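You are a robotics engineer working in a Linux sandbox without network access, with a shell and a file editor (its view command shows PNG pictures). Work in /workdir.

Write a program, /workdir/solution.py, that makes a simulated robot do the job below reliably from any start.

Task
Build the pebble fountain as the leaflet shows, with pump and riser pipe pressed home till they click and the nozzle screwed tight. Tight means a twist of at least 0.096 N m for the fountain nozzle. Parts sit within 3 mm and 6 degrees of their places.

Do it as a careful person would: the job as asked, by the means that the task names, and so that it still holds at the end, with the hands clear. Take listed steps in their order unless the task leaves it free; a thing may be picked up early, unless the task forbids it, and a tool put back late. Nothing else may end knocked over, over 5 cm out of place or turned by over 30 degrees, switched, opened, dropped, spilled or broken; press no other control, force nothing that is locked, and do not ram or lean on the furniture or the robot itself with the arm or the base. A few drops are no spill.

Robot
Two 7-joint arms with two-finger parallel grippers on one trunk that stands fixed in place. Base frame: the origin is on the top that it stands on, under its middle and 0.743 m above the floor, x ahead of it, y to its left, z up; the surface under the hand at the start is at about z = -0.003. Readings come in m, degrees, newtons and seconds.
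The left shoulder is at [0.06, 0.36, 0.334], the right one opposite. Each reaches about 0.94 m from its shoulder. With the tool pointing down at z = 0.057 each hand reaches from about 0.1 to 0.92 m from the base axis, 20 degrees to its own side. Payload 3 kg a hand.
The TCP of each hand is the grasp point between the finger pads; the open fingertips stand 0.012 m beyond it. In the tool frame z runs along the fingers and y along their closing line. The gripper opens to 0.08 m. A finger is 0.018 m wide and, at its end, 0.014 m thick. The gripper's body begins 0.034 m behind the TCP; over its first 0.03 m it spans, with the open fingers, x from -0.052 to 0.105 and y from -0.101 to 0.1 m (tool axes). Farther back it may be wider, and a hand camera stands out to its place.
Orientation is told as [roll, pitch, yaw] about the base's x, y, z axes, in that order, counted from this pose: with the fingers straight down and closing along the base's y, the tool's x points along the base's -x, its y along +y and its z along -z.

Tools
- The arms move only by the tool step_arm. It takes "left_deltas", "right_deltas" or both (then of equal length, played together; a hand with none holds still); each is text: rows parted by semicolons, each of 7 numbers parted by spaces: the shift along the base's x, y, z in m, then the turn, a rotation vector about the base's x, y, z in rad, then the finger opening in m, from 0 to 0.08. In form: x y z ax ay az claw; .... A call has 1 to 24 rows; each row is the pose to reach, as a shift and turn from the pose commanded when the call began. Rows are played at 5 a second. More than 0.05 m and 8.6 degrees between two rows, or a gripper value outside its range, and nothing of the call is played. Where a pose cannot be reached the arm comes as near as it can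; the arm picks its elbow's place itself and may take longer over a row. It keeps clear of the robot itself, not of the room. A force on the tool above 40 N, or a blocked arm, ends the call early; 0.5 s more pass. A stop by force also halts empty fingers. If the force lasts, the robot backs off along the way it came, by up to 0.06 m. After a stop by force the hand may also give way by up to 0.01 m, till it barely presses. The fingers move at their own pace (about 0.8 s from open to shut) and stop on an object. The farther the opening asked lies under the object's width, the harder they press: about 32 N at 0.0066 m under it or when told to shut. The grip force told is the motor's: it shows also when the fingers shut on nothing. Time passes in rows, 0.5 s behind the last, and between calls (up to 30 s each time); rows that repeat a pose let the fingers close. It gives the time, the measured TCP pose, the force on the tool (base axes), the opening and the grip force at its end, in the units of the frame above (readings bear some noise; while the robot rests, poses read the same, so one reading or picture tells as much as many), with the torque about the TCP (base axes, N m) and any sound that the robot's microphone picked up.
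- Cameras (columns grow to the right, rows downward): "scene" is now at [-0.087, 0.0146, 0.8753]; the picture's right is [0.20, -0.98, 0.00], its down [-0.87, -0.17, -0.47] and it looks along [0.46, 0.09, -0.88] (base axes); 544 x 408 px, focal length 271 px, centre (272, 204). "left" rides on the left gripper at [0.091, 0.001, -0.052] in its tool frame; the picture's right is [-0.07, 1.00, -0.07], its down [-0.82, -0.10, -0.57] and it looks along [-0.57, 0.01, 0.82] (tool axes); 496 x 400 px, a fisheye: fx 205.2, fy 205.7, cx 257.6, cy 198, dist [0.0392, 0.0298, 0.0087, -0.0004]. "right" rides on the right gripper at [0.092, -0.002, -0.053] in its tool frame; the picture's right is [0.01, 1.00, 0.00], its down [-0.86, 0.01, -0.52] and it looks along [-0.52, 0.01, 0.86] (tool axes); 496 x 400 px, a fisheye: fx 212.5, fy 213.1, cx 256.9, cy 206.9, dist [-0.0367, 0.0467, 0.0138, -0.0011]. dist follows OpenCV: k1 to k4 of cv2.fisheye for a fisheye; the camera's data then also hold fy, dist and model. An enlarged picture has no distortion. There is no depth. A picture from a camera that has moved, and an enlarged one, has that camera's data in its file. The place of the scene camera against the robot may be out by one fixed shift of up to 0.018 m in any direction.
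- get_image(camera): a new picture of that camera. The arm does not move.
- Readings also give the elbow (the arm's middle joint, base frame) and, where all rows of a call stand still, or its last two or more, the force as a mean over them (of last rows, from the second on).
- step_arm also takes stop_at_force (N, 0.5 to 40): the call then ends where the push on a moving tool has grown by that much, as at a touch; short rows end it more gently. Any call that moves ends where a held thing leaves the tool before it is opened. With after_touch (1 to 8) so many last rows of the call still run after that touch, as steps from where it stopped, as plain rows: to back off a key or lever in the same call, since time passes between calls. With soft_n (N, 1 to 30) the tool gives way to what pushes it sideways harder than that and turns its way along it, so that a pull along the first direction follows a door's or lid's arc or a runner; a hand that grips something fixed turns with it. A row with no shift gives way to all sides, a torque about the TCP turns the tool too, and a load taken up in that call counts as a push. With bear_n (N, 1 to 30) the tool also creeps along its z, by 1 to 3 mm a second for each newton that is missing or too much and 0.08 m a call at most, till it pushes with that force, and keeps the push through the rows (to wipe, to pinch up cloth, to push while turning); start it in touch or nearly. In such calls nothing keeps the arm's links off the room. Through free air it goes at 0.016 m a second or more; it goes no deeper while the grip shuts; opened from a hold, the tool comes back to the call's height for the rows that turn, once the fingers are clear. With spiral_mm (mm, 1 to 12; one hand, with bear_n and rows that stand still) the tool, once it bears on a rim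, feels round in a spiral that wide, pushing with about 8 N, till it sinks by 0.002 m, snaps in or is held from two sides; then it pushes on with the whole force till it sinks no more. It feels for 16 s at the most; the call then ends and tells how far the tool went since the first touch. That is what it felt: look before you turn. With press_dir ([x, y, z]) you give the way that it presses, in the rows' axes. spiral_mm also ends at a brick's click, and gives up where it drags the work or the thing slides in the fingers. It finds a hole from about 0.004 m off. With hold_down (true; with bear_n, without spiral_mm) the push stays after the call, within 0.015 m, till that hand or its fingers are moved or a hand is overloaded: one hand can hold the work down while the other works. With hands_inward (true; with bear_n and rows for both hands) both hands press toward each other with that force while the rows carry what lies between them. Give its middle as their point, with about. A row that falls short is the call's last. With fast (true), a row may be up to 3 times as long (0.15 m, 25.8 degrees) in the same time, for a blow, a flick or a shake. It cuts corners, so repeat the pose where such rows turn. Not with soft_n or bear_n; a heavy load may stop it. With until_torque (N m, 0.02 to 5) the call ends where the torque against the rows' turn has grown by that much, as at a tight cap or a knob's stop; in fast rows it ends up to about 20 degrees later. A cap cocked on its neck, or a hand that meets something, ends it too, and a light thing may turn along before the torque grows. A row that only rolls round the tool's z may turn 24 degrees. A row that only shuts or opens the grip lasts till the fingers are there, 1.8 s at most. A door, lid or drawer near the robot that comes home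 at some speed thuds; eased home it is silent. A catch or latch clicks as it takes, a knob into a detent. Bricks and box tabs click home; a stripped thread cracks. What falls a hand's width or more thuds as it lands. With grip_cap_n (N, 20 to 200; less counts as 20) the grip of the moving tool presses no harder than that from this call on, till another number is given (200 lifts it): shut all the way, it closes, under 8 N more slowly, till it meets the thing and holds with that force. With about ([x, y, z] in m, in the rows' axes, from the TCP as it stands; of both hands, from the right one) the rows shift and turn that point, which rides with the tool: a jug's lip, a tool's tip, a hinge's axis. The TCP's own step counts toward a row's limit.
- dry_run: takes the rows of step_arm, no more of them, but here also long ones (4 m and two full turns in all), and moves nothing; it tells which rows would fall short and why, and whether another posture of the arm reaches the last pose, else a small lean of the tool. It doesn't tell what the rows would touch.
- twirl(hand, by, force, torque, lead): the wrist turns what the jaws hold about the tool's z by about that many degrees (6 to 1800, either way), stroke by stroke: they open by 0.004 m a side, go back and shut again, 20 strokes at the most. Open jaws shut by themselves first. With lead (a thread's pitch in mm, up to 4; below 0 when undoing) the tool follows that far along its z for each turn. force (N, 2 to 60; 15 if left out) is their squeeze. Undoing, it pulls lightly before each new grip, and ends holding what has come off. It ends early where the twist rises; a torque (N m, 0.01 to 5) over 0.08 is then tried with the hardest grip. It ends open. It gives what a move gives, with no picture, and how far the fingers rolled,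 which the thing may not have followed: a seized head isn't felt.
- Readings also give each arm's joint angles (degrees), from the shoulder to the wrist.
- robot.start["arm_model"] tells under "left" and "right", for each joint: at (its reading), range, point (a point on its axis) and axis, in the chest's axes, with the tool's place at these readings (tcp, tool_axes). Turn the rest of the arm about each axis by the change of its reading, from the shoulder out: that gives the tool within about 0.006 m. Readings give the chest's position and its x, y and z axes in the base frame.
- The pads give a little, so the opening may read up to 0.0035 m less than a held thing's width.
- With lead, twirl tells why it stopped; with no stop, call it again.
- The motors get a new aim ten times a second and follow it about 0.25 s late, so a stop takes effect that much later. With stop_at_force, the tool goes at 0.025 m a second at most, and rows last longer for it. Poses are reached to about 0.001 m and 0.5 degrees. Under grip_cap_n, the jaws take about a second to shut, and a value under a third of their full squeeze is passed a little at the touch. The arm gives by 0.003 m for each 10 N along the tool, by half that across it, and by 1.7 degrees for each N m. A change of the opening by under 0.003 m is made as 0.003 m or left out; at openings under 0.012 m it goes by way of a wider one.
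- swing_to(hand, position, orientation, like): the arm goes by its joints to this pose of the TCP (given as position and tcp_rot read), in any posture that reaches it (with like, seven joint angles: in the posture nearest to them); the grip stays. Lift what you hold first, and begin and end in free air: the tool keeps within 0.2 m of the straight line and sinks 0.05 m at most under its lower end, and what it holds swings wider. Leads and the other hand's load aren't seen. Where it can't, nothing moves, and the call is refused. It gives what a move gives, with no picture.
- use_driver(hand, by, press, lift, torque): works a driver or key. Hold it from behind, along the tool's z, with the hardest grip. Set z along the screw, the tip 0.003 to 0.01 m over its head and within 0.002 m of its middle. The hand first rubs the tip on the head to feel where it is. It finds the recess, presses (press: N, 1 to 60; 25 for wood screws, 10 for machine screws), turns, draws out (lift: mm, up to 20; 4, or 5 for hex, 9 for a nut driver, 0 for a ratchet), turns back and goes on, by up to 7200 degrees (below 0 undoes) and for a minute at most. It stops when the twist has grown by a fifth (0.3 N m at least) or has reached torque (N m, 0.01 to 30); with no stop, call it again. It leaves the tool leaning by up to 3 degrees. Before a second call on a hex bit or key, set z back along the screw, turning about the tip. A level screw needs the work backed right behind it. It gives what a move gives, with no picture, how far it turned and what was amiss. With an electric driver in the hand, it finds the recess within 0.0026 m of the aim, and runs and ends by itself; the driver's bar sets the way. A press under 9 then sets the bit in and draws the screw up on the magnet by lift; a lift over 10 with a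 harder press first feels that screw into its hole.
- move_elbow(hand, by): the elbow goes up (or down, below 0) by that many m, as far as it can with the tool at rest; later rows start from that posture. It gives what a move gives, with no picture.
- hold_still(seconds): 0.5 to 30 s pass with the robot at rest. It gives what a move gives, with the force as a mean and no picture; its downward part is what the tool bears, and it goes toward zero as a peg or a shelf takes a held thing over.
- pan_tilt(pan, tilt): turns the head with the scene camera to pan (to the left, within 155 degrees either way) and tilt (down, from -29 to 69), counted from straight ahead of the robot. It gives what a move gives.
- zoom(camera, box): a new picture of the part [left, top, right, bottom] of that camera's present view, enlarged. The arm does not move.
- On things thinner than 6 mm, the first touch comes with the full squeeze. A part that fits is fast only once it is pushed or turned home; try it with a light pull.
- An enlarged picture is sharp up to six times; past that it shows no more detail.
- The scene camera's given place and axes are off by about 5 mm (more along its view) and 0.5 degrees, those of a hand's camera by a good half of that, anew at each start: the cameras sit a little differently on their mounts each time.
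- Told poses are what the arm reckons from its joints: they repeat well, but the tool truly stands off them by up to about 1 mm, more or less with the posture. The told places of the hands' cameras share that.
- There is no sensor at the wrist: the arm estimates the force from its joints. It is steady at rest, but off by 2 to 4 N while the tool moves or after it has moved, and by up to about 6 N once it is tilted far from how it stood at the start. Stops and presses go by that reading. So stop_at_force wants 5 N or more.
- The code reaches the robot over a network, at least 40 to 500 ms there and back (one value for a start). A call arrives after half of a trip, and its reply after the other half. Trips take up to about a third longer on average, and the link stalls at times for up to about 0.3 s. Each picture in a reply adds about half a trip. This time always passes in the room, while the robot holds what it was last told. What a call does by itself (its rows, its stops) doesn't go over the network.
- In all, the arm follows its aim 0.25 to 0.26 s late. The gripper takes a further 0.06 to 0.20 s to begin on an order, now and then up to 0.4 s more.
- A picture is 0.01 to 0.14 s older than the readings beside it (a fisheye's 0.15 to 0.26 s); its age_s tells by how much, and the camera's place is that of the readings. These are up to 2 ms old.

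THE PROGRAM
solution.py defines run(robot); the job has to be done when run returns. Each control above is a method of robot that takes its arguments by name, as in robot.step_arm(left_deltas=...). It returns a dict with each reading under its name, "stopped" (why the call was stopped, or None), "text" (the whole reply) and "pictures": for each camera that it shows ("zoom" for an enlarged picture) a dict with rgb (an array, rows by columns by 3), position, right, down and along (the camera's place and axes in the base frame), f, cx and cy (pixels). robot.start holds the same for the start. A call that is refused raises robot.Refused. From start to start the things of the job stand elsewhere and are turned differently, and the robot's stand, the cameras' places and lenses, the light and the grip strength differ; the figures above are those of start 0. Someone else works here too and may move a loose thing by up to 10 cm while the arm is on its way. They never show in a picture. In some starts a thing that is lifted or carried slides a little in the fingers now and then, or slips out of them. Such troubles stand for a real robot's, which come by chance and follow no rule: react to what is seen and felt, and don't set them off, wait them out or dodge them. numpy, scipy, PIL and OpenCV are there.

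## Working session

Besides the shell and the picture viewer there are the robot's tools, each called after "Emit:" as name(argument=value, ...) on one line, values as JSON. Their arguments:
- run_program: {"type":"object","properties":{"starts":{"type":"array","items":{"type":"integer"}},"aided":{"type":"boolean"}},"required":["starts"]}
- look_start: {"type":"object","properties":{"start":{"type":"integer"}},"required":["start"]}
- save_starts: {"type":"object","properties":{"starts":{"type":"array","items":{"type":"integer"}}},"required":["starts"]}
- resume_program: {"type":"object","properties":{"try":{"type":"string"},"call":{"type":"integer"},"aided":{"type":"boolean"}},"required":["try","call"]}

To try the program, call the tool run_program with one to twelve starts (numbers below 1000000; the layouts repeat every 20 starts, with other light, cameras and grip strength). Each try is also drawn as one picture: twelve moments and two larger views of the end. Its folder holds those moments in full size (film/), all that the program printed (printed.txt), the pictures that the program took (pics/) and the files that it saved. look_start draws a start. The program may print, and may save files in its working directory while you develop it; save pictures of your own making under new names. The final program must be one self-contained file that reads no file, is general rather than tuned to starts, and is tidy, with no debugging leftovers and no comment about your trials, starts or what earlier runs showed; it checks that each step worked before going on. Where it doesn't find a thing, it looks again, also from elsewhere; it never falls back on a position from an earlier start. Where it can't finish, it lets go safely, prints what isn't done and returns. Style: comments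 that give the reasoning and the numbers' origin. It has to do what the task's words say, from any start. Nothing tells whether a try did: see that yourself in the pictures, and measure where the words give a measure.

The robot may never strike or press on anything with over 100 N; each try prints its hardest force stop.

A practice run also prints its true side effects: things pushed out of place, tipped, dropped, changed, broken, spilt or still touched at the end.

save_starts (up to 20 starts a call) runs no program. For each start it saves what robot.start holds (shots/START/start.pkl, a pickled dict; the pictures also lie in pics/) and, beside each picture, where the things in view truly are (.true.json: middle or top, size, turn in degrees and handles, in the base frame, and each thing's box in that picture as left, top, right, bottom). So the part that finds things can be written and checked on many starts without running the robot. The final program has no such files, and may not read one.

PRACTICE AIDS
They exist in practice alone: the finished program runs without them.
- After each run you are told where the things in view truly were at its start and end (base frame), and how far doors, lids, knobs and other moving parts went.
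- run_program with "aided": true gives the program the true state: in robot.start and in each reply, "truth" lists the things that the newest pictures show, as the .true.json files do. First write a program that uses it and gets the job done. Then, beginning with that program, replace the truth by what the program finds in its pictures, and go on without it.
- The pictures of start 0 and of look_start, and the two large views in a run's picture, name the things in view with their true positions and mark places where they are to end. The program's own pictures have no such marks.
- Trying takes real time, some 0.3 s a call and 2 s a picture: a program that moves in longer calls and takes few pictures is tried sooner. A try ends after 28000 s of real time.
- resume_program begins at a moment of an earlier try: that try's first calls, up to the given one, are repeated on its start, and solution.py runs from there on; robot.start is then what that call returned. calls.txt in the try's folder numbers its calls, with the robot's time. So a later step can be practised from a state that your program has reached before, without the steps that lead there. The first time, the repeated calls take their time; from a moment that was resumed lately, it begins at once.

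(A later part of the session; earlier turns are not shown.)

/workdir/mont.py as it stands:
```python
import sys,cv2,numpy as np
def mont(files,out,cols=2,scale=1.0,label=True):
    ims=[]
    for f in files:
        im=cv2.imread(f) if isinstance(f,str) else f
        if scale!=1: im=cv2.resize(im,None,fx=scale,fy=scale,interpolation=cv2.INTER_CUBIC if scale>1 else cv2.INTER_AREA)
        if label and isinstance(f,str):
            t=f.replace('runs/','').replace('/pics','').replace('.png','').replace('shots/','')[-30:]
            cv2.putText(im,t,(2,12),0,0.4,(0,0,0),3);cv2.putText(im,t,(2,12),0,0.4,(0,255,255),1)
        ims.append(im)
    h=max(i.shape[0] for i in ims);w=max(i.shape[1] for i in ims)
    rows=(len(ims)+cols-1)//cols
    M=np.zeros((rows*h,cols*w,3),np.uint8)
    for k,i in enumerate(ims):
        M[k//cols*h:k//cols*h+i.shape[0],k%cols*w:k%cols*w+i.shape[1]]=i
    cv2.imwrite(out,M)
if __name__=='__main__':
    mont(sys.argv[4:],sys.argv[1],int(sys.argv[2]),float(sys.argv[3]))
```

View /workdir/tmp/b.png

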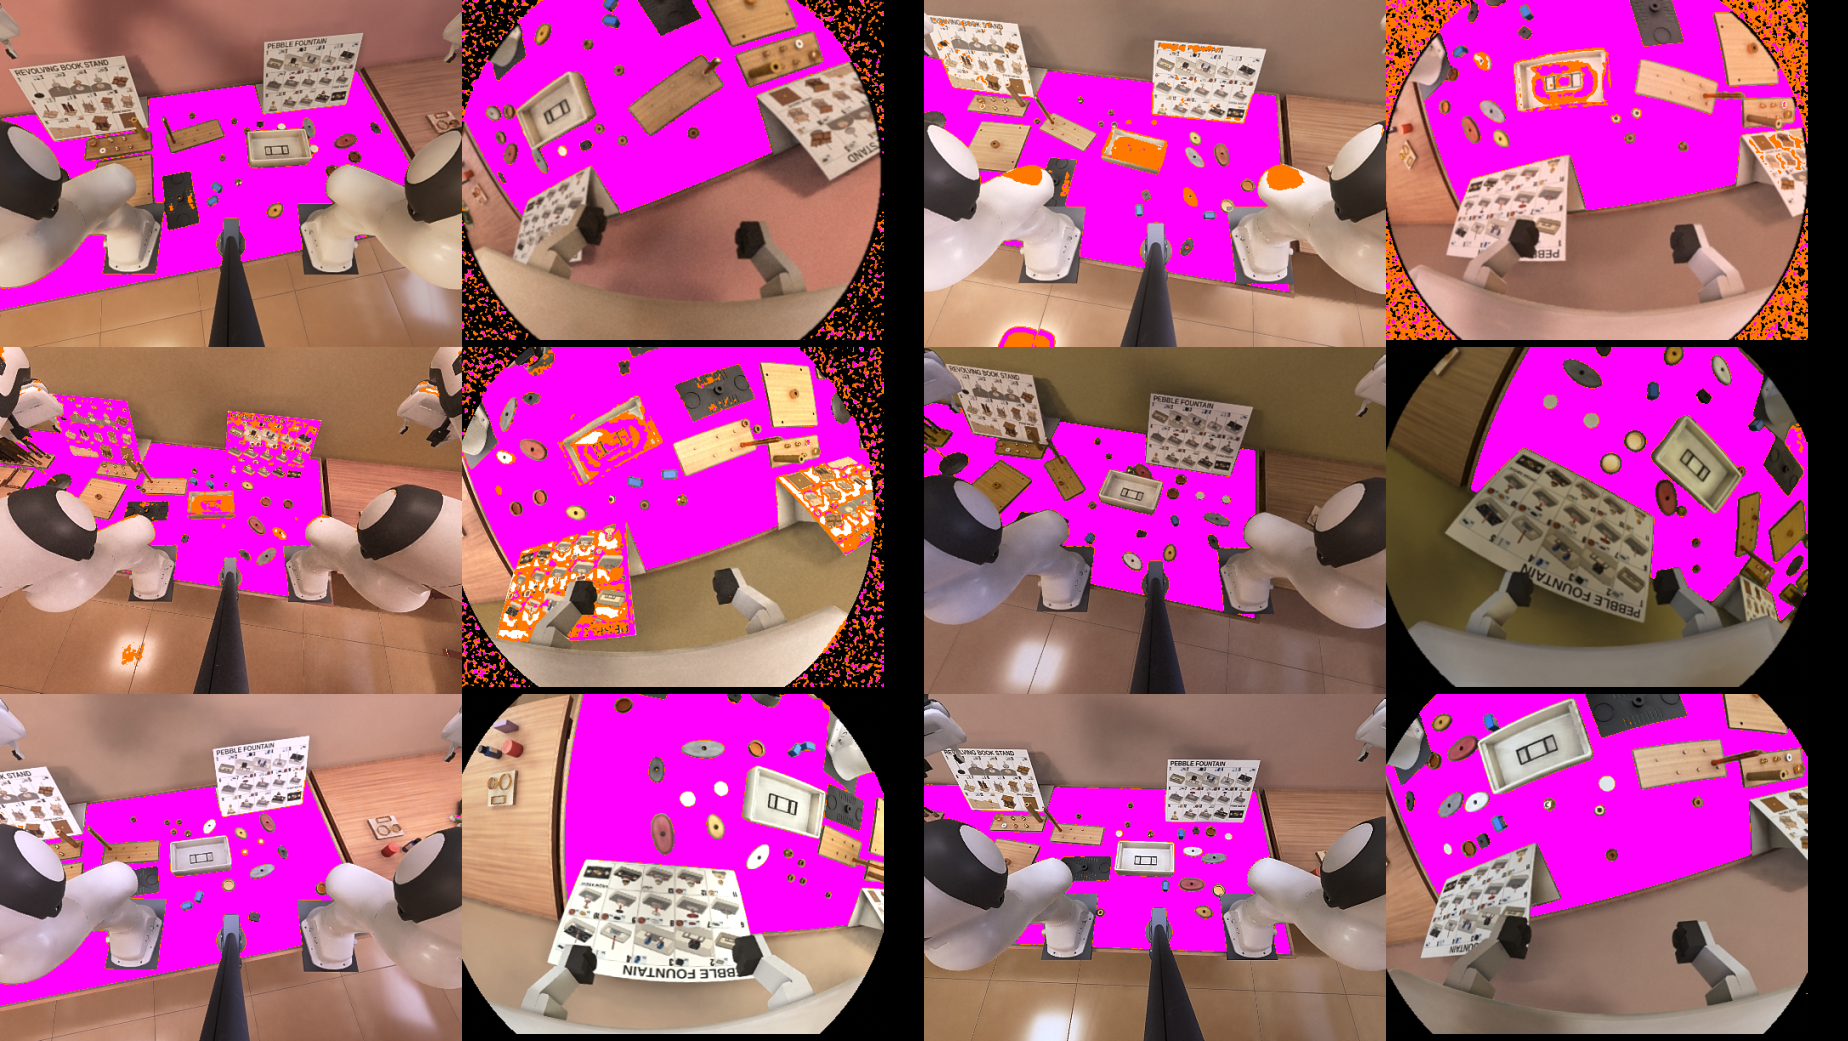

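```bash
cd /workdir && ls && cat src/10_kin.py
```

```text
base0.py
dims.py
e1.py
e2.py
e3.py
exp.sh
exp_common.py
lib.py
mont.py
pics
runs
shots
solution.py
src
start0
t1.py
t2.py
t3.py
t4.py
t5.py
tmp
truth.py
import numpy as np
import cv2
from scipy import ndimage, optimize
from scipy.spatial import cKDTree
from scipy.spatial.transform import Rotation

UP = np.array([0.0, 0.0, 1.0])
FINGERS_DOWN = np.diag([-1.0, 1.0, -1.0])
HANDS = ("left", "right")


class Trouble(Exception):
    """A step did not work out; the caller may try it again."""


# ---------------------------------------------------------------- geometry

def unit(v):
    v = np.asarray(v, float)
    return v / np.maximum(np.linalg.norm(v, axis=-1, keepdims=True), 1e-12)


def wrap(angle, period=360.0):
    return (angle + period / 2) % period - period / 2


def turn(axis, degrees):
    """Rotation matrices about one axis, for any array of angles."""
    k = np.cross(np.eye(3), axis)
    a = np.radians(degrees)[..., None, None]
    return np.eye(3) + np.sin(a) * k + (1 - np.cos(a)) * (k @ k)


def pose(position=(0, 0, 0), rotation=np.eye(3)):
    T = np.eye(4)
    T[:3, :3], T[:3, 3] = rotation, position
    return T


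def upright(position, yaw=0.0):
    return pose(position, turn(UP, yaw))


def shifted(T, by):
    return pose(T[:3, 3] + by, T[:3, :3])


def inverse(T):
    return pose(-T[:3, :3].T @ T[:3, 3], T[:3, :3].T)


def apply(T, points):
    return np.asarray(points, float) @ T[:3, :3].T + T[:3, 3]


def yaw_of(T):
    return np.degrees(np.arctan2(T[1, 0], T[0, 0]))


def tilt_of(T):
    return np.degrees(np.arccos(np.clip(T[2, 2], -1, 1)))


def rotvec(R):
    return Rotation.from_matrix(R).as_rotvec()


def from_rotvec(v):
    return Rotation.from_rotvec(v).as_matrix()


def tool_axes(yaw, lean=0.0):
    """Fingers down, leaning about their closing line; lean > 0 raises the camera's side."""
    return turn(UP, yaw) @ turn([0, 1, 0], lean) @ FINGERS_DOWN


def angle_about(axis, u, v):
    """The angle about axis that takes u to v."""
    cos = np.sum(u * v, -1) - (u @ axis) * (v @ axis)
    return np.degrees(np.arctan2(np.cross(u, v) @ axis, cos))


def two_angles(a, b, u, v, branch):
    """Angles with turn(a) @ turn(b) @ u = v (Paden-Kahan 2); NaN where there are none."""
    u, v, ab, normal = unit(u), unit(v), a @ b, np.cross(a, b)
    s = (ab * (u @ b) - v @ a) / (ab * ab - 1)
    t = (ab * (v @ a) - u @ b) / (ab * ab - 1)
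    rest = (1 - s * s - t * t - 2 * s * t * ab) / (normal @ normal)
    r = branch * np.sqrt(np.where(rest >= 0, rest, np.nan))
    between = s[..., None] * a + t[..., None] * b + r[..., None] * normal
    return angle_about(a, between, v), angle_about(b, u, between)


def rotate(R, v):
    return (R @ v[..., None])[..., 0]


def transposed(R):
    return np.swapaxes(R, -1, -2)


class Kinematics:
    """One arm's model, from robot.start["arm_model"]. Joint angles are in degrees."""

    def __init__(self, start, hand):
        model = start["arm_model"][hand]
        chest = np.array(start["chest position"])
        self.at = np.array(model["at"])
        self.low, self.high = np.array(model["range"]).T
        self.points = np.array(model["point"]) + chest
        self.axes = unit(model["axis"])
        axes = Rotation.from_matrix(np.array(model["tool_axes"]).T).as_matrix()
        self.tool = pose(np.array(model["tcp"]) + chest, axes)
        self.shoulder = self.points[1]

    def forward(self, q):
        """Tool poses, joint points and joint axes for postures q (n by 7)."""
        q = np.atleast_2d(q)
        R, p = np.tile(np.eye(3), (len(q), 1, 1)), np.zeros((len(q), 3))
        points, axes = [], []
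        for point, axis, angle in zip(self.points, self.axes, (q - self.at).T):
            points.append(R @ point + p)
            axes.append(R @ axis)
            R = R @ turn(axis, angle)
            p = points[-1] - R @ point
        T = np.tile(np.eye(4), (len(q), 1, 1))
        T[:, :3, :3], T[:, :3, 3] = R, p
        return T @ self.tool, np.stack(points, 1), np.stack(axes, 1)

    def jacobian(self, q):
        T, points, axes = self.forward(q)
        linear = np.cross(axes, T[:, None, :3, 3] - points)
        return T, transposed(np.concatenate([linear, axes], 2))

    def postures(self, T, step=6.0):
        """All postures that reach T, with the last joint sampled every `step` degrees."""
        a, shoulder, elbow, wrist = self.axes, self.shoulder, self.points[3], self.points[5]
        t7 = np.arange(self.low[6] + 3, self.high[6] - 3, step) - self.at[6]
        G = T @ inverse(self.tool)
        R = G[:3, :3] @ turn(a[6], -t7)
        reach = apply(G, self.points[6]) + R @ (wrist - self.points[6]) - shoulder
        # The distance from shoulder to wrist sets the elbow; it keeps the side it bends to.
        upper, fore = shoulder - elbow, wrist - elbow
        cos = (upper @ upper + fore @ fore - np.sum(reach**2, 1))
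        cos /= 2 * np.linalg.norm(upper) * np.linalg.norm(fore)
        bend = angle_about(a[3], upper, fore)
        t4 = np.sign(bend) * np.degrees(np.arccos(np.where(abs(cos) <= 1, cos, np.nan))) - bend
        R4 = turn(a[3], t4)
        found = []
        for wrist_branch in (1, -1):
            t5, t6 = two_angles(a[4], a[5], rotate(transposed(R), -reach),
                                transposed(R4) @ upper - fore, wrist_branch)
            R3 = R @ transposed(R4 @ turn(a[4], t5) @ turn(a[5], t6))
            for shoulder_branch in (1, -1):
                t1, t2 = two_angles(a[0], a[1], a[2], R3 @ a[2], shoulder_branch)
                rest = transposed(turn(a[0], t1) @ turn(a[1], t2)) @ R3
                t3 = angle_about(a[2], a[3], rest @ a[3])
                found.append(np.stack([t1, t2, t3, t4, t5, t6, t7], 1))
        middle = (self.low + self.high) / 2
        q = np.concatenate(found)
        q = middle + wrap(q[np.isfinite(q).all(1)] + self.at - middle)
        return q[self.slack(q) > 1]

    def slack(self, q):
        """Degrees left to the nearest joint end."""
        return np.minimum(q - self.low, self.high - q).min(-1)

    def follow(self, q, by):
        """The postures after a straight shift of the tool with least joint motion; NaN if out of reach."""
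        q = np.atleast_2d(q).copy()
        first = self.forward(q)[0]
        steps = int(np.linalg.norm(by) / 0.02) + 1
        for k in range(1, steps + 3):
            T, J = self.jacobian(q)
            E = first[:, :3, :3] @ transposed(T[:, :3, :3])
            twist = (E - transposed(E))[:, [2, 0, 1], [1, 2, 0]] / 2
            error = np.c_[first[:, :3, 3] + np.multiply(by, min(k / steps, 1)) - T[:, :3, 3], twist]
            pull = np.linalg.solve(J @ transposed(J) + 1e-5 * np.eye(6), error[..., None])
            q += np.degrees((transposed(J) @ pull)[..., 0])
        q[np.linalg.norm(error, axis=1) > 0.002] = np.nan
        return q
```

```bash
cd /workdir && cat src/20_cam.py src/30_fit.py lib.py
```

```text
# ---------------------------------------------------------------- pictures

DARK_LEVEL = 12.0  # grey levels added before the logarithm, to keep down the grain in the dark
# Hue counts double against lightness: an edge in hue is never a shadow's.
OPPONENT = np.array([[1 / 3, 1 / 3, 1 / 3], [1.5, -1.5, 0], [0.5, 0.5, -1]], np.float32)


class Picture:
    """A picture with its camera. `mount` is the correction to the camera's told pose."""

    def __init__(self, data, mount=np.eye(4), tool=None, opening=0.0):
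        self.rgb = np.ascontiguousarray(data["rgb"], np.uint8)
        self.size = np.array(self.rgb.shape[1::-1])
        self.told = pose(data["position"], np.array([data["right"], data["down"], data["along"]]).T)
        self.T = self.told @ mount
        self.focal = np.array([data["f"], data.get("fy", data["f"])])
        self.centre = np.array([data["cx"], data["cy"]]) - 0.5  # told from the picture's corner
        self.dist = data.get("dist")
        self.tool, self.opening = tool, opening

    @property
    def eye(self):
        return self.T[:3, 3]

    def project(self, points):
        """Pixels of base-frame points; those behind the camera land far outside."""
        c = (np.asarray(points, float) - self.eye) @ self.T[:3, :3]
        if self.dist is None:
            return self.centre + self.focal * c[..., :2] / np.maximum(c[..., 2:], 1e-4)
        r = np.hypot(c[..., 0], c[..., 1]) + 1e-12
        a = np.minimum(np.arctan2(r, c[..., 2]), 1.6)
        a = a * np.polyval(np.r_[self.dist[::-1], 1], a * a)
        return self.centre + self.focal * c[..., :2] * (a / r)[..., None]

    def holds(self, pixels, margin=0):
        return np.all((pixels >= margin) & (pixels <= self.size - 1 - margin), -1)

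    def sample(self, pixels, image=None):
        return cv2.remap(self.rgb if image is None else image,
                         np.clip(pixels, -9, 9999).astype(np.float32), None, cv2.INTER_LINEAR,
                         borderMode=cv2.BORDER_REPLICATE)

    def smooth(self, blur=1.0):
        return cv2.GaussianBlur(self.rgb.astype(np.float32), (0, 0), blur)


# ---------------------------------------------------------------- edge models

def circle(radius, z, n=48, x=0.0, squash=1.0):
    a = np.arange(n) * 2 * np.pi / n
    return np.c_[x + radius * np.cos(a), squash * radius * np.sin(a), np.full(n, float(z))]


def rectangle(hx, hy, z, x=0.0):
    return np.array([[x + hx, hy, z], [x - hx, hy, z], [x - hx, -hy, z], [x + hx, -hy, z]], float)


def lathe(*profile):
    return np.concatenate([circle(r, z) for r, z in profile])


def rounded_box(hx, hy, height, radius):
    ball = np.concatenate([circle(radius * np.cos(a), radius * np.sin(a), 12)
                           for a in np.radians(np.arange(-90, 91, 30))])
    corners = np.r_[rectangle(hx - radius, hy - radius, radius),
                    rectangle(hx - radius, hy - radius, height - radius)]
    return (corners[:, None] + ball).reshape(-1, 3)


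def along_loop(corners, n, view=np.zeros(3)):
    """n points on a closed polygon, evenly spaced as seen along `view`, with its directions there."""
    sides = np.roll(corners, -1, 0) - corners
    lengths = np.linalg.norm(sides - np.outer(sides @ view, view), axis=1)
    ends = np.cumsum(lengths)
    at = (np.arange(n) + 0.5) * ends[-1] / n
    i = np.searchsorted(ends, at)
    return corners[i] + sides[i] * (1 - (ends[i] - at) / lengths[i])[:, None], unit(sides[i])


def outline(cloud, n=64):
    """The silhouette of a convex cloud, as a function of the eye's place."""
    def edges(eye):
        view = unit(cloud.mean(0) - eye)
        side = unit(np.cross(view, [0.6, 0.8, 0] if abs(view[2]) > 0.5 else UP))
        c = (cloud - eye) @ np.array([side, np.cross(view, side), view]).T
        hull = cv2.convexHull(np.float32(1000 * c[:, :2] / c[:, 2:]), returnPoints=False)
        return along_loop(cloud[hull[:, 0]], n, view)
    return edges


def rim(corners, n=32, side=0):
    """A level edge: all of it, or only where its outside (1) or inside (-1) faces the eye."""
    points, directions = along_loop(corners, n)

    def edges(eye):
        keep = side * np.sum(np.cross(directions, UP) * (eye - points), 1) >= 0
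        return points[keep], directions[keep]
    return edges


def model_edges(shape, T, scale, picture):
    """Points and directions, in the base frame, of a shape (a list of edges in mm) at pose T."""
    size = scale / 1000
    found = [edges(apply(inverse(T), picture.eye) / size) for edges in shape]
    points, directions = (np.concatenate(x) for x in zip(*found))
    return apply(T, points * size), directions @ T[:3, :3].T


def edge_pixels(picture, points, directions):
    pixels = picture.project(points)
    tangents = unit(picture.project(points + 1e-4 * directions) - pixels)
    return pixels, tangents[..., ::-1] * [1, -1]


def pixels_per_mm(picture, point):
    view = unit(point - picture.eye)
    across = np.cross(view, picture.T[:3, :2].T)
    steps = picture.project(point + 0.001 * unit(across)) - picture.project(point)
    return np.linalg.norm(steps, axis=1).mean()


def seek_edges(picture, image, pixels, normals, reach):
    """Along each normal, the offset (px) and contrast of the best edge within about `reach` px."""
    steps = np.arange(-int(2 * reach) - 2, int(2 * reach) + 3.0)
    line = pixels[:, None] + steps[:, None] * normals[:, None]
    tangents = (normals[:, ::-1] * [1, -1])[:, None]
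    profile = sum(picture.sample(line + k * tangents, image) for k in (-2, 0, 2)) / 3
    slope = np.linalg.norm((profile[:, 2:] - profile[:, :-2]) @ OPPONENT.T, axis=2)
    before, here, after = slope[:, :-2], slope[:, 1:-1], slope[:, 2:]
    steps = steps[2:-2]
    worth = here * (here >= before) * (here >= after) / (profile[:, 2:-2].mean(2) + DARK_LEVEL)
    pick = np.arange(len(pixels)), np.argmax(np.sqrt(worth) * np.exp(-0.5 * (steps / reach) ** 2), 1)
    bend = np.maximum(2 * here[pick] - before[pick] - after[pick], 1e-6)
    return steps[pick[1]] + np.clip((after[pick] - before[pick]) / (2 * bend), -1, 1), worth[pick]


def nudged(T, by):
    """T shifted by by[:3] (mm) and turned about its own origin by by[3:6] (degrees)."""
    return pose(T[:3, 3] + by[:3] / 1000, from_rotvec(np.radians(by[3:6])) @ T[:3, :3])


def doubt(across=0.0, height=0.0, tilt=0.0, yaw=0.0, size=0.0, mount=(0.0, 0.0)):
    """How far a first guess may be out: mm, degrees and percent; the mount in mm and degrees."""
    return np.r_[across, across, height, tilt, tilt, yaw, size, np.repeat(mount, 3)] + 1e-5


class Fit:
    """A shape laid onto the edges in some pictures, by robust least squares.

    `reach` (mm) is how far from the first guess edges are sought; it narrows round by round.
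    `support` is the share of the shape's visible edges that the pictures then bear out.
    """

    def __init__(self, shape, pictures, T, scale, sigma, reach=3.0):
        self.shape, self.pictures = shape, pictures
        images = [picture.smooth() for picture in pictures]
        cameras = [picture.T for picture in pictures]
        x = np.zeros(len(sigma))
        reaches = np.r_[reach, np.geomspace(reach, 0.3, 2 + int(2.5 * np.log(reach / 0.3))), 0.3]
        for k, reach in enumerate(np.r_[reaches, 0.3]):
            self.T, self.scale = nudged(T, x), scale * (1 + x[6] / 100)
            for picture, camera in zip(pictures, cameras):
                picture.T = camera @ nudged(np.eye(4), x[7:])
            parts = [self.equations(*pair, reach) for pair in zip(pictures, images)]
            J, miss, contrast = (np.concatenate(column) for column in zip(*parts))
            if k == len(reaches):
                break
            step = np.zeros(len(x))
            for spread in (4.0, 2.0, 1.0, 1.0):
                weight = (contrast / (contrast + 0.05)) ** 2 / (spread + (miss - J @ step) ** 2)
                normal = J.T @ (weight[:, None] * J) + np.diag(sigma ** -2.0)
                step = np.linalg.solve(normal, J.T @ (weight * miss) - x / sigma**2)
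            x += step
        self.moved = x
        self.count = len(miss)
        self.support = np.sum((abs(miss) < 2.5) & (contrast > 0.03)) / max(self.count, 20)

    def equations(self, picture, image, reach):
        """For each edge point: how the unknowns move it, how far off it lies, and its contrast."""
        points, directions = model_edges(self.shape, self.T, self.scale, picture)
        pixels, normals = edge_pixels(picture, points, directions)
        seen = picture.shows(points)
        if not seen.any():
            return np.zeros((0, 13)), np.zeros(0), np.zeros(0)
        points, pixels, normals = points[seen], pixels[seen], normals[seen]
        reach = max(1.5, reach * pixels_per_mm(picture, points.mean(0)))
        miss, contrast = seek_edges(picture, image, pixels, normals, reach)
        moved = picture.project(points[:, None] + 1e-4 * np.eye(3)) - pixels[:, None]
        slope = 10 * np.sum(moved * normals[:, None], 2)  # px for each mm of shift
        arm, ray, axes = 1000 * (points - self.T[:3, 3]), 1000 * (points - picture.eye), picture.T[:3, :3]
        J = np.c_[slope, np.radians(np.cross(arm, slope)), np.sum(arm * slope, 1) / 100,
                  -slope @ axes, -np.radians(np.cross(ray, slope)) @ axes]
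        return J / (0.3 * reach), miss / (0.3 * reach), contrast
import glob
for f in ('src/10_kin.py','src/20_cam.py','src/30_fit.py','exp_common.py'): exec(open(f).read())
from mont import mont
```

```bash
cd /workdir && cat exp_common.py exp.sh truth.py mont.py; ls runs tmp | head -100
```

```text
import pickle,time
np.set_printoptions(suppress=True,precision=2,linewidth=200)
Picture.shows=lambda s,P:s.holds(s.project(P),4)
def peb(a,b,h):
    return np.concatenate([circle(a*np.cos(e)**.6,h/2+h/2*np.sin(e),squash=b/a) for e in np.radians(np.arange(-75,76,15))])
SH=dict(
 pump=[outline(rounded_box(21.25,17.4,29,2.8)),outline(lathe((4.3,29),(4.3,37.7),(3.4,38.7)),24)],
 filter=[outline(rounded_box(9.65,17.4,32.9,1.9))],
 ring=[outline(lathe((10.6,0),(10.6,11.6))),rim(circle(6.3,11.6))],
 nozzle=[outline(lathe((12,0),(12.5,.5),(12.5,13.3))),rim(circle(8.7,23.3)),rim(circle(7.2,23.3))],
 cup=[outline(lathe((22.55,0),(22.55,12.6))),rim(circle(19.2,12.6))],
 light=[outline(lathe((18.4,0),(18.4,15.4))),rim(circle(18.4,15.4),32,1)],
 tip=[outline(lathe((3.8,165),(3.8,172),(3.1,173))),outline(lathe((5.8,110),(5.8,161.8),(4.6,163.8)))],
 pipe=[outline(lathe((3.8,165),(3.8,172),(3.1,173)),24),outline(lathe((5.8,12),(5.8,161.8),(4.6,163.8))),outline(lathe((7.65,0),(7.65,11.7)),32)],
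 deck=[outline(np.r_[rectangle(117.3,64.2,0),rectangle(117.3,64.2,3.9)],100),outline(lathe((14.4,3.9),(14.4,19.3)),32),rim(circle(6.3,19.3))],
 bays=[outline(np.r_[rectangle(50.8,20.8,9.5),rectangle(50.8,20.8,18.1)])]+[rim(rectangle(h,17.9,z,x),32,s) for h,x,t in((21.75,0,15.3),(10.2,37.7,18.1),(10.2,-37.7,18.1)) for z,s in((9.5,-1),(t,1))],
)
for n,d in dict(grey=(58,25.5,17.4),red=(50,24.5,17.4),white=(43.5,23,16.4),black=(36.5,21,16.4),yellow=(31,19.5,15.5)).items(): SH[n]=[outline(peb(*d)),rim(circle(6.4,d[2]))]
def draw(fit,gamma=.6):
    out=[]
    for pic in fit.pictures:
        im=(255*(pic.rgb[:,:,::-1]/255.)**gamma).astype(np.uint8)
        P,_=model_edges(fit.shape,fit.T,fit.scale,pic)
        for u in pic.project(P)[pic.shows(P)]: cv2.circle(im,tuple((u*16).round().astype(int)),20,(255,0,255),-1,cv2.LINE_AA,4)
        out.append(im[::-1,::-1].copy())
    return out
class X:
    def __init__(s,robot,h='left'):
        s.r=robot;s.h=h;s.last=robot.start
        st=robot.start if 'arm_model' in robot.start else pickle.load(open('/workdir/tmp/start20.pkl','rb'))
        if robot.start['clock']<.01: pickle.dump(dict(st),open('/workdir/tmp/start20.pkl','wb'))
        else: st=pickle.load(open('/workdir/tmp/start20.pkl','rb'))
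        s.K={k:Kinematics(st,k) for k in HANDS};s.k=s.K[h]
        s.cam=Picture(st['pictures'][h]);s.mnt=inverse(s.tool(st))@s.cam.told
        s.M=nudged(np.eye(4),np.array([0.87,1.13,2.26,.23,.21,-.17]))
        s.aim=s.tool();s.claw=0 if s.last[h+'_gripper_force']>5 else s.last[h+'_gripper_width'];s.n=0;s.log=[]
    def tool(s,L=None):
        L=L or s.last
        return pose(L[s.h+'_position'],Rotation.from_euler('xyz',L[s.h+'_tcp_rot'],degrees=True).as_matrix()@FINGERS_DOWN)
    def show(s,tag):
        L=s.last;h=s.h
        known=('clock','position','tcp_rot','contact_force','wrist_torque','gripper_width','gripper_force','joint angles','elbow','chest axes','head pan, tilt','text','pictures','truth','stopped','right_mean force','z of')
        print(tag,'t',L['clock'],np.array(L[h+'_position'])*1000,L[h+'_tcp_rot'],'F',L[h+'_contact_force'],'T',L[h+'_wrist_torque'],'w',L[h+'_gripper_width'],L[h+'_gripper_force'],(L['stopped'] or '')[:90],{k:v for k,v in L.items() if not k.endswith(known) and not k.startswith('stop') and 'mean' not in k})
    def go(s,T=None,claw=None,step=.045,hold=0,**kw):
        if T is None:T=s.aim
        if claw is not None:s.claw=claw
        while True:
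            d=T[:3,3]-s.aim[:3,3];w=rotvec(T[:3,:3]@s.aim[:3,:3].T)
            n=int(max(1,np.ceil(np.linalg.norm(d)/step),np.ceil(np.degrees(np.linalg.norm(w))/8)));m=min(24-hold,n)
            rows=[np.r_[d*j/n,w*j/n,s.claw] for j in range(1,m+1)];rows+=[rows[-1]]*hold*(m==n)
            s.last=s.r.step_arm(**{s.h+'_deltas':';'.join(' '.join('%.5f'%v for v in r) for r in rows)},**kw)
            s.aim=pose(s.aim[:3,3]+d*m/n,from_rotvec(w*m/n)@s.aim[:3,:3])
            if s.last['stopped'] or 'bear_n' in kw or 'soft_n' in kw: s.aim=shifted(s.tool(),[0,0,-3e-4*s.last[s.h+'_contact_force'][2]*('bear_n' in kw)])
            if s.last['stopped'] or m==n: break
        if s.last['stopped'] and not kw: s.show('STOP')
    def by(s,d,**kw): s.go(shifted(s.aim,d),**kw)
    def exact(s,T):
        s.go(T,hold=3,step=.02)
    def swingq(s,h,q):
        q0=np.array(s.last[h+'_joint angles']);P=s.K[h].forward(np.linspace(q0,q,21))[0][:,:3,3]
        try: s.swing1(h,q)
        except s.r.Refused as e:
            print('REFUSED',e,q0,np.array(q),'dev',np.linalg.norm(P-np.linspace(P[0],P[-1],21),axis=1).max(),'sink',P[[0,-1],2].min()-P[:,2].min())
            for qq in np.linspace(q0,q,5)[1:]: s.swing1(h,qq)
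    def swing1(s,h,q):
        T=s.K[h].forward(q)[0][0]
        s.last=s.r.swing_to(hand=h,position=T[:3,3].tolist(),orientation=Rotation.from_matrix(T[:3,:3]@FINGERS_DOWN).as_euler('xyz',degrees=True).tolist(),like=[float(v) for v in q])
        if h==s.h:s.aim=T
    def travel(s,T,low=.08,top=.33):
        k=s.k;up=max(0,top-T[2,3]);q=k.postures(T)
        if not len(q): raise Exception('no posture')
        q2=k.follow(q,[0,0,up]);q3=k.follow(q,[0,0,-low]); sl=np.nan_to_num(np.min([k.slack(q),k.slack(q2),k.slack(q3)],0),nan=-99)
        i=np.argmax(np.minimum(sl,15)-.1*abs(q-k.at)[:,:6].sum(1))
        if sl[i]<4: raise Exception('no slack')
        s.by([0,0,max(0,top-s.aim[2,3])]);s.swingq(s.h,q2[i]);s.go(T,hold=4)
    def pic(s,P=None,size=None,tag=None):
        if P is None: d=s.r.get_image(camera=s.h)['pictures'][s.h]
        else:
            s.cam.T=s.tool()@s.mnt;u,v=s.cam.project(P);z=size/np.linalg.norm(P-s.cam.eye)*s.cam.focal[0]/2
            d=s.r.zoom(camera=s.h,box=[int(max(0,u-z)),int(max(0,v-z)),int(min(496,u+z)),int(min(400,v+z))]);s.truth=d.get('truth');d=d['pictures']['zoom']
        s.log.append((tag,d,s.tool(),s.last[s.h+'_gripper_width']));pickle.dump(s.log,open('log.pkl','wb'))
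        if tag: cv2.imwrite(tag+'.png',np.array(d['rgb'])[::-1,::-1,::-1])
        return Picture(d,s.M,s.tool())
    def scene(s,P,size,tag):
        c=Picture(s.r.get_image(camera='scene')['pictures']['scene']);u,v=c.project(P);z=size/np.linalg.norm(P-c.eye)*c.focal[0]/2
        cv2.imwrite(tag+'.png',np.array(s.r.zoom(camera='scene',box=[int(u-z),int(v-z),int(u+z),int(v+z)])['pictures']['zoom']['rgb'])[:,:,::-1])
    def see(s,name,T,size,sig,tag,reach=3,zc=.008):
        f=Fit(SH[name],[s.pic(apply(T,[0,0,zc]),size)],T,1,sig,reach);cv2.imwrite(tag+'.png',draw(f)[0])
        print('  fit',tag,f.T[:3,3]*1000,round(yaw_of(f.T),2),f.moved[:6],round(f.support,2));return f.T
    def pick(s,name,T,yaw,lean,zg,size,opening,turnable=True,off=(0,0)):
        # yaw relative to part
        G=pose([*off,zg],tool_axes(yaw,lean))
        s.claw=opening
        s.travel(shifted(T@G,[0,0,.06]),.06)
        T=s.see(name,T,size,doubt(5,.2,0,10*turnable),name+'_0',zc=zg)
        s.go(T@G,step=.01,hold=2,stop_at_force=10);s.go(claw=0,hold=6);s.show('grip')
        H=inverse(s.tool())@T
        s.by([0,0,.04],hold=4,step=.02);s.show('lift')
        T2=s.see(name,s.tool()@H,size,doubt(2,.5,1,3*turnable),name+'_1',zc=zg)
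        return inverse(s.tool())@T2
BASIN=upright([.40687,.14204,-.003],-99.85)
def at(x,z,yaw=0): return BASIN@upright([x/1000,0,z/1000],yaw)
#!/bin/sh
cat src/10_kin.py src/20_cam.py src/30_fit.py exp_common.py "$1" > solution.py
import json
def truth(i):
    T={}
    for c in ['scene','left','right']:
        for t in json.load(open(f'/workdir/shots/{i}/pics/000_{c}.true.json'))['things']:
            T[(t['name'],tuple(t['centre']))]=t
    return list(T.values())
import sys,cv2,numpy as np
def mont(files,out,cols=2,scale=1.0,label=True):
    ims=[]
    for f in files:
        im=cv2.imread(f) if isinstance(f,str) else f
        if scale!=1: im=cv2.resize(im,None,fx=scale,fy=scale,interpolation=cv2.INTER_CUBIC if scale>1 else cv2.INTER_AREA)
        if label and isinstance(f,str):
            t=f.replace('runs/','').replace('/pics','').replace('.png','').replace('shots/','')[-30:]
            cv2.putText(im,t,(2,12),0,0.4,(0,0,0),3);cv2.putText(im,t,(2,12),0,0.4,(0,255,255),1)
        ims.append(im)
    h=max(i.shape[0] for i in ims);w=max(i.shape[1] for i in ims)
    rows=(len(ims)+cols-1)//cols
    M=np.zeros((rows*h,cols*w,3),np.uint8)
    for k,i in enumerate(ims):
        M[k//cols*h:k//cols*h+i.shape[0],k%cols*w:k%cols*w+i.shape[1]]=i
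    cv2.imwrite(out,M)
if __name__=='__main__':
    mont(sys.argv[4:],sys.argv[1],int(sys.argv[2]),float(sys.argv[3]))
runs:
002_start0
003_start0
004_start0
005_start0
006_start20
007_start20
007_start21
007_start22
007_start23
007_start24
007_start25
007_start26
007_start27
007_start28
007_start29
007_start30
007_start31
008_start20
009_start20
010_start20
011_start20
012_start20
013_start20
014_start20
015_start20
016_start20
017_start20
018_start20
019_start20
020_start20
021_start20
022_start20
023_start20
024_start20
025_start20
026_start20

tmp:
a.png
b.png
leaf.png
m20.pkl
m20.png
m21.png
m22.png
m23.png
m24.png
m25.png
m26.png
m27.png
m28.png
m29.png
m30.png
m31.png
start20.pkl
```

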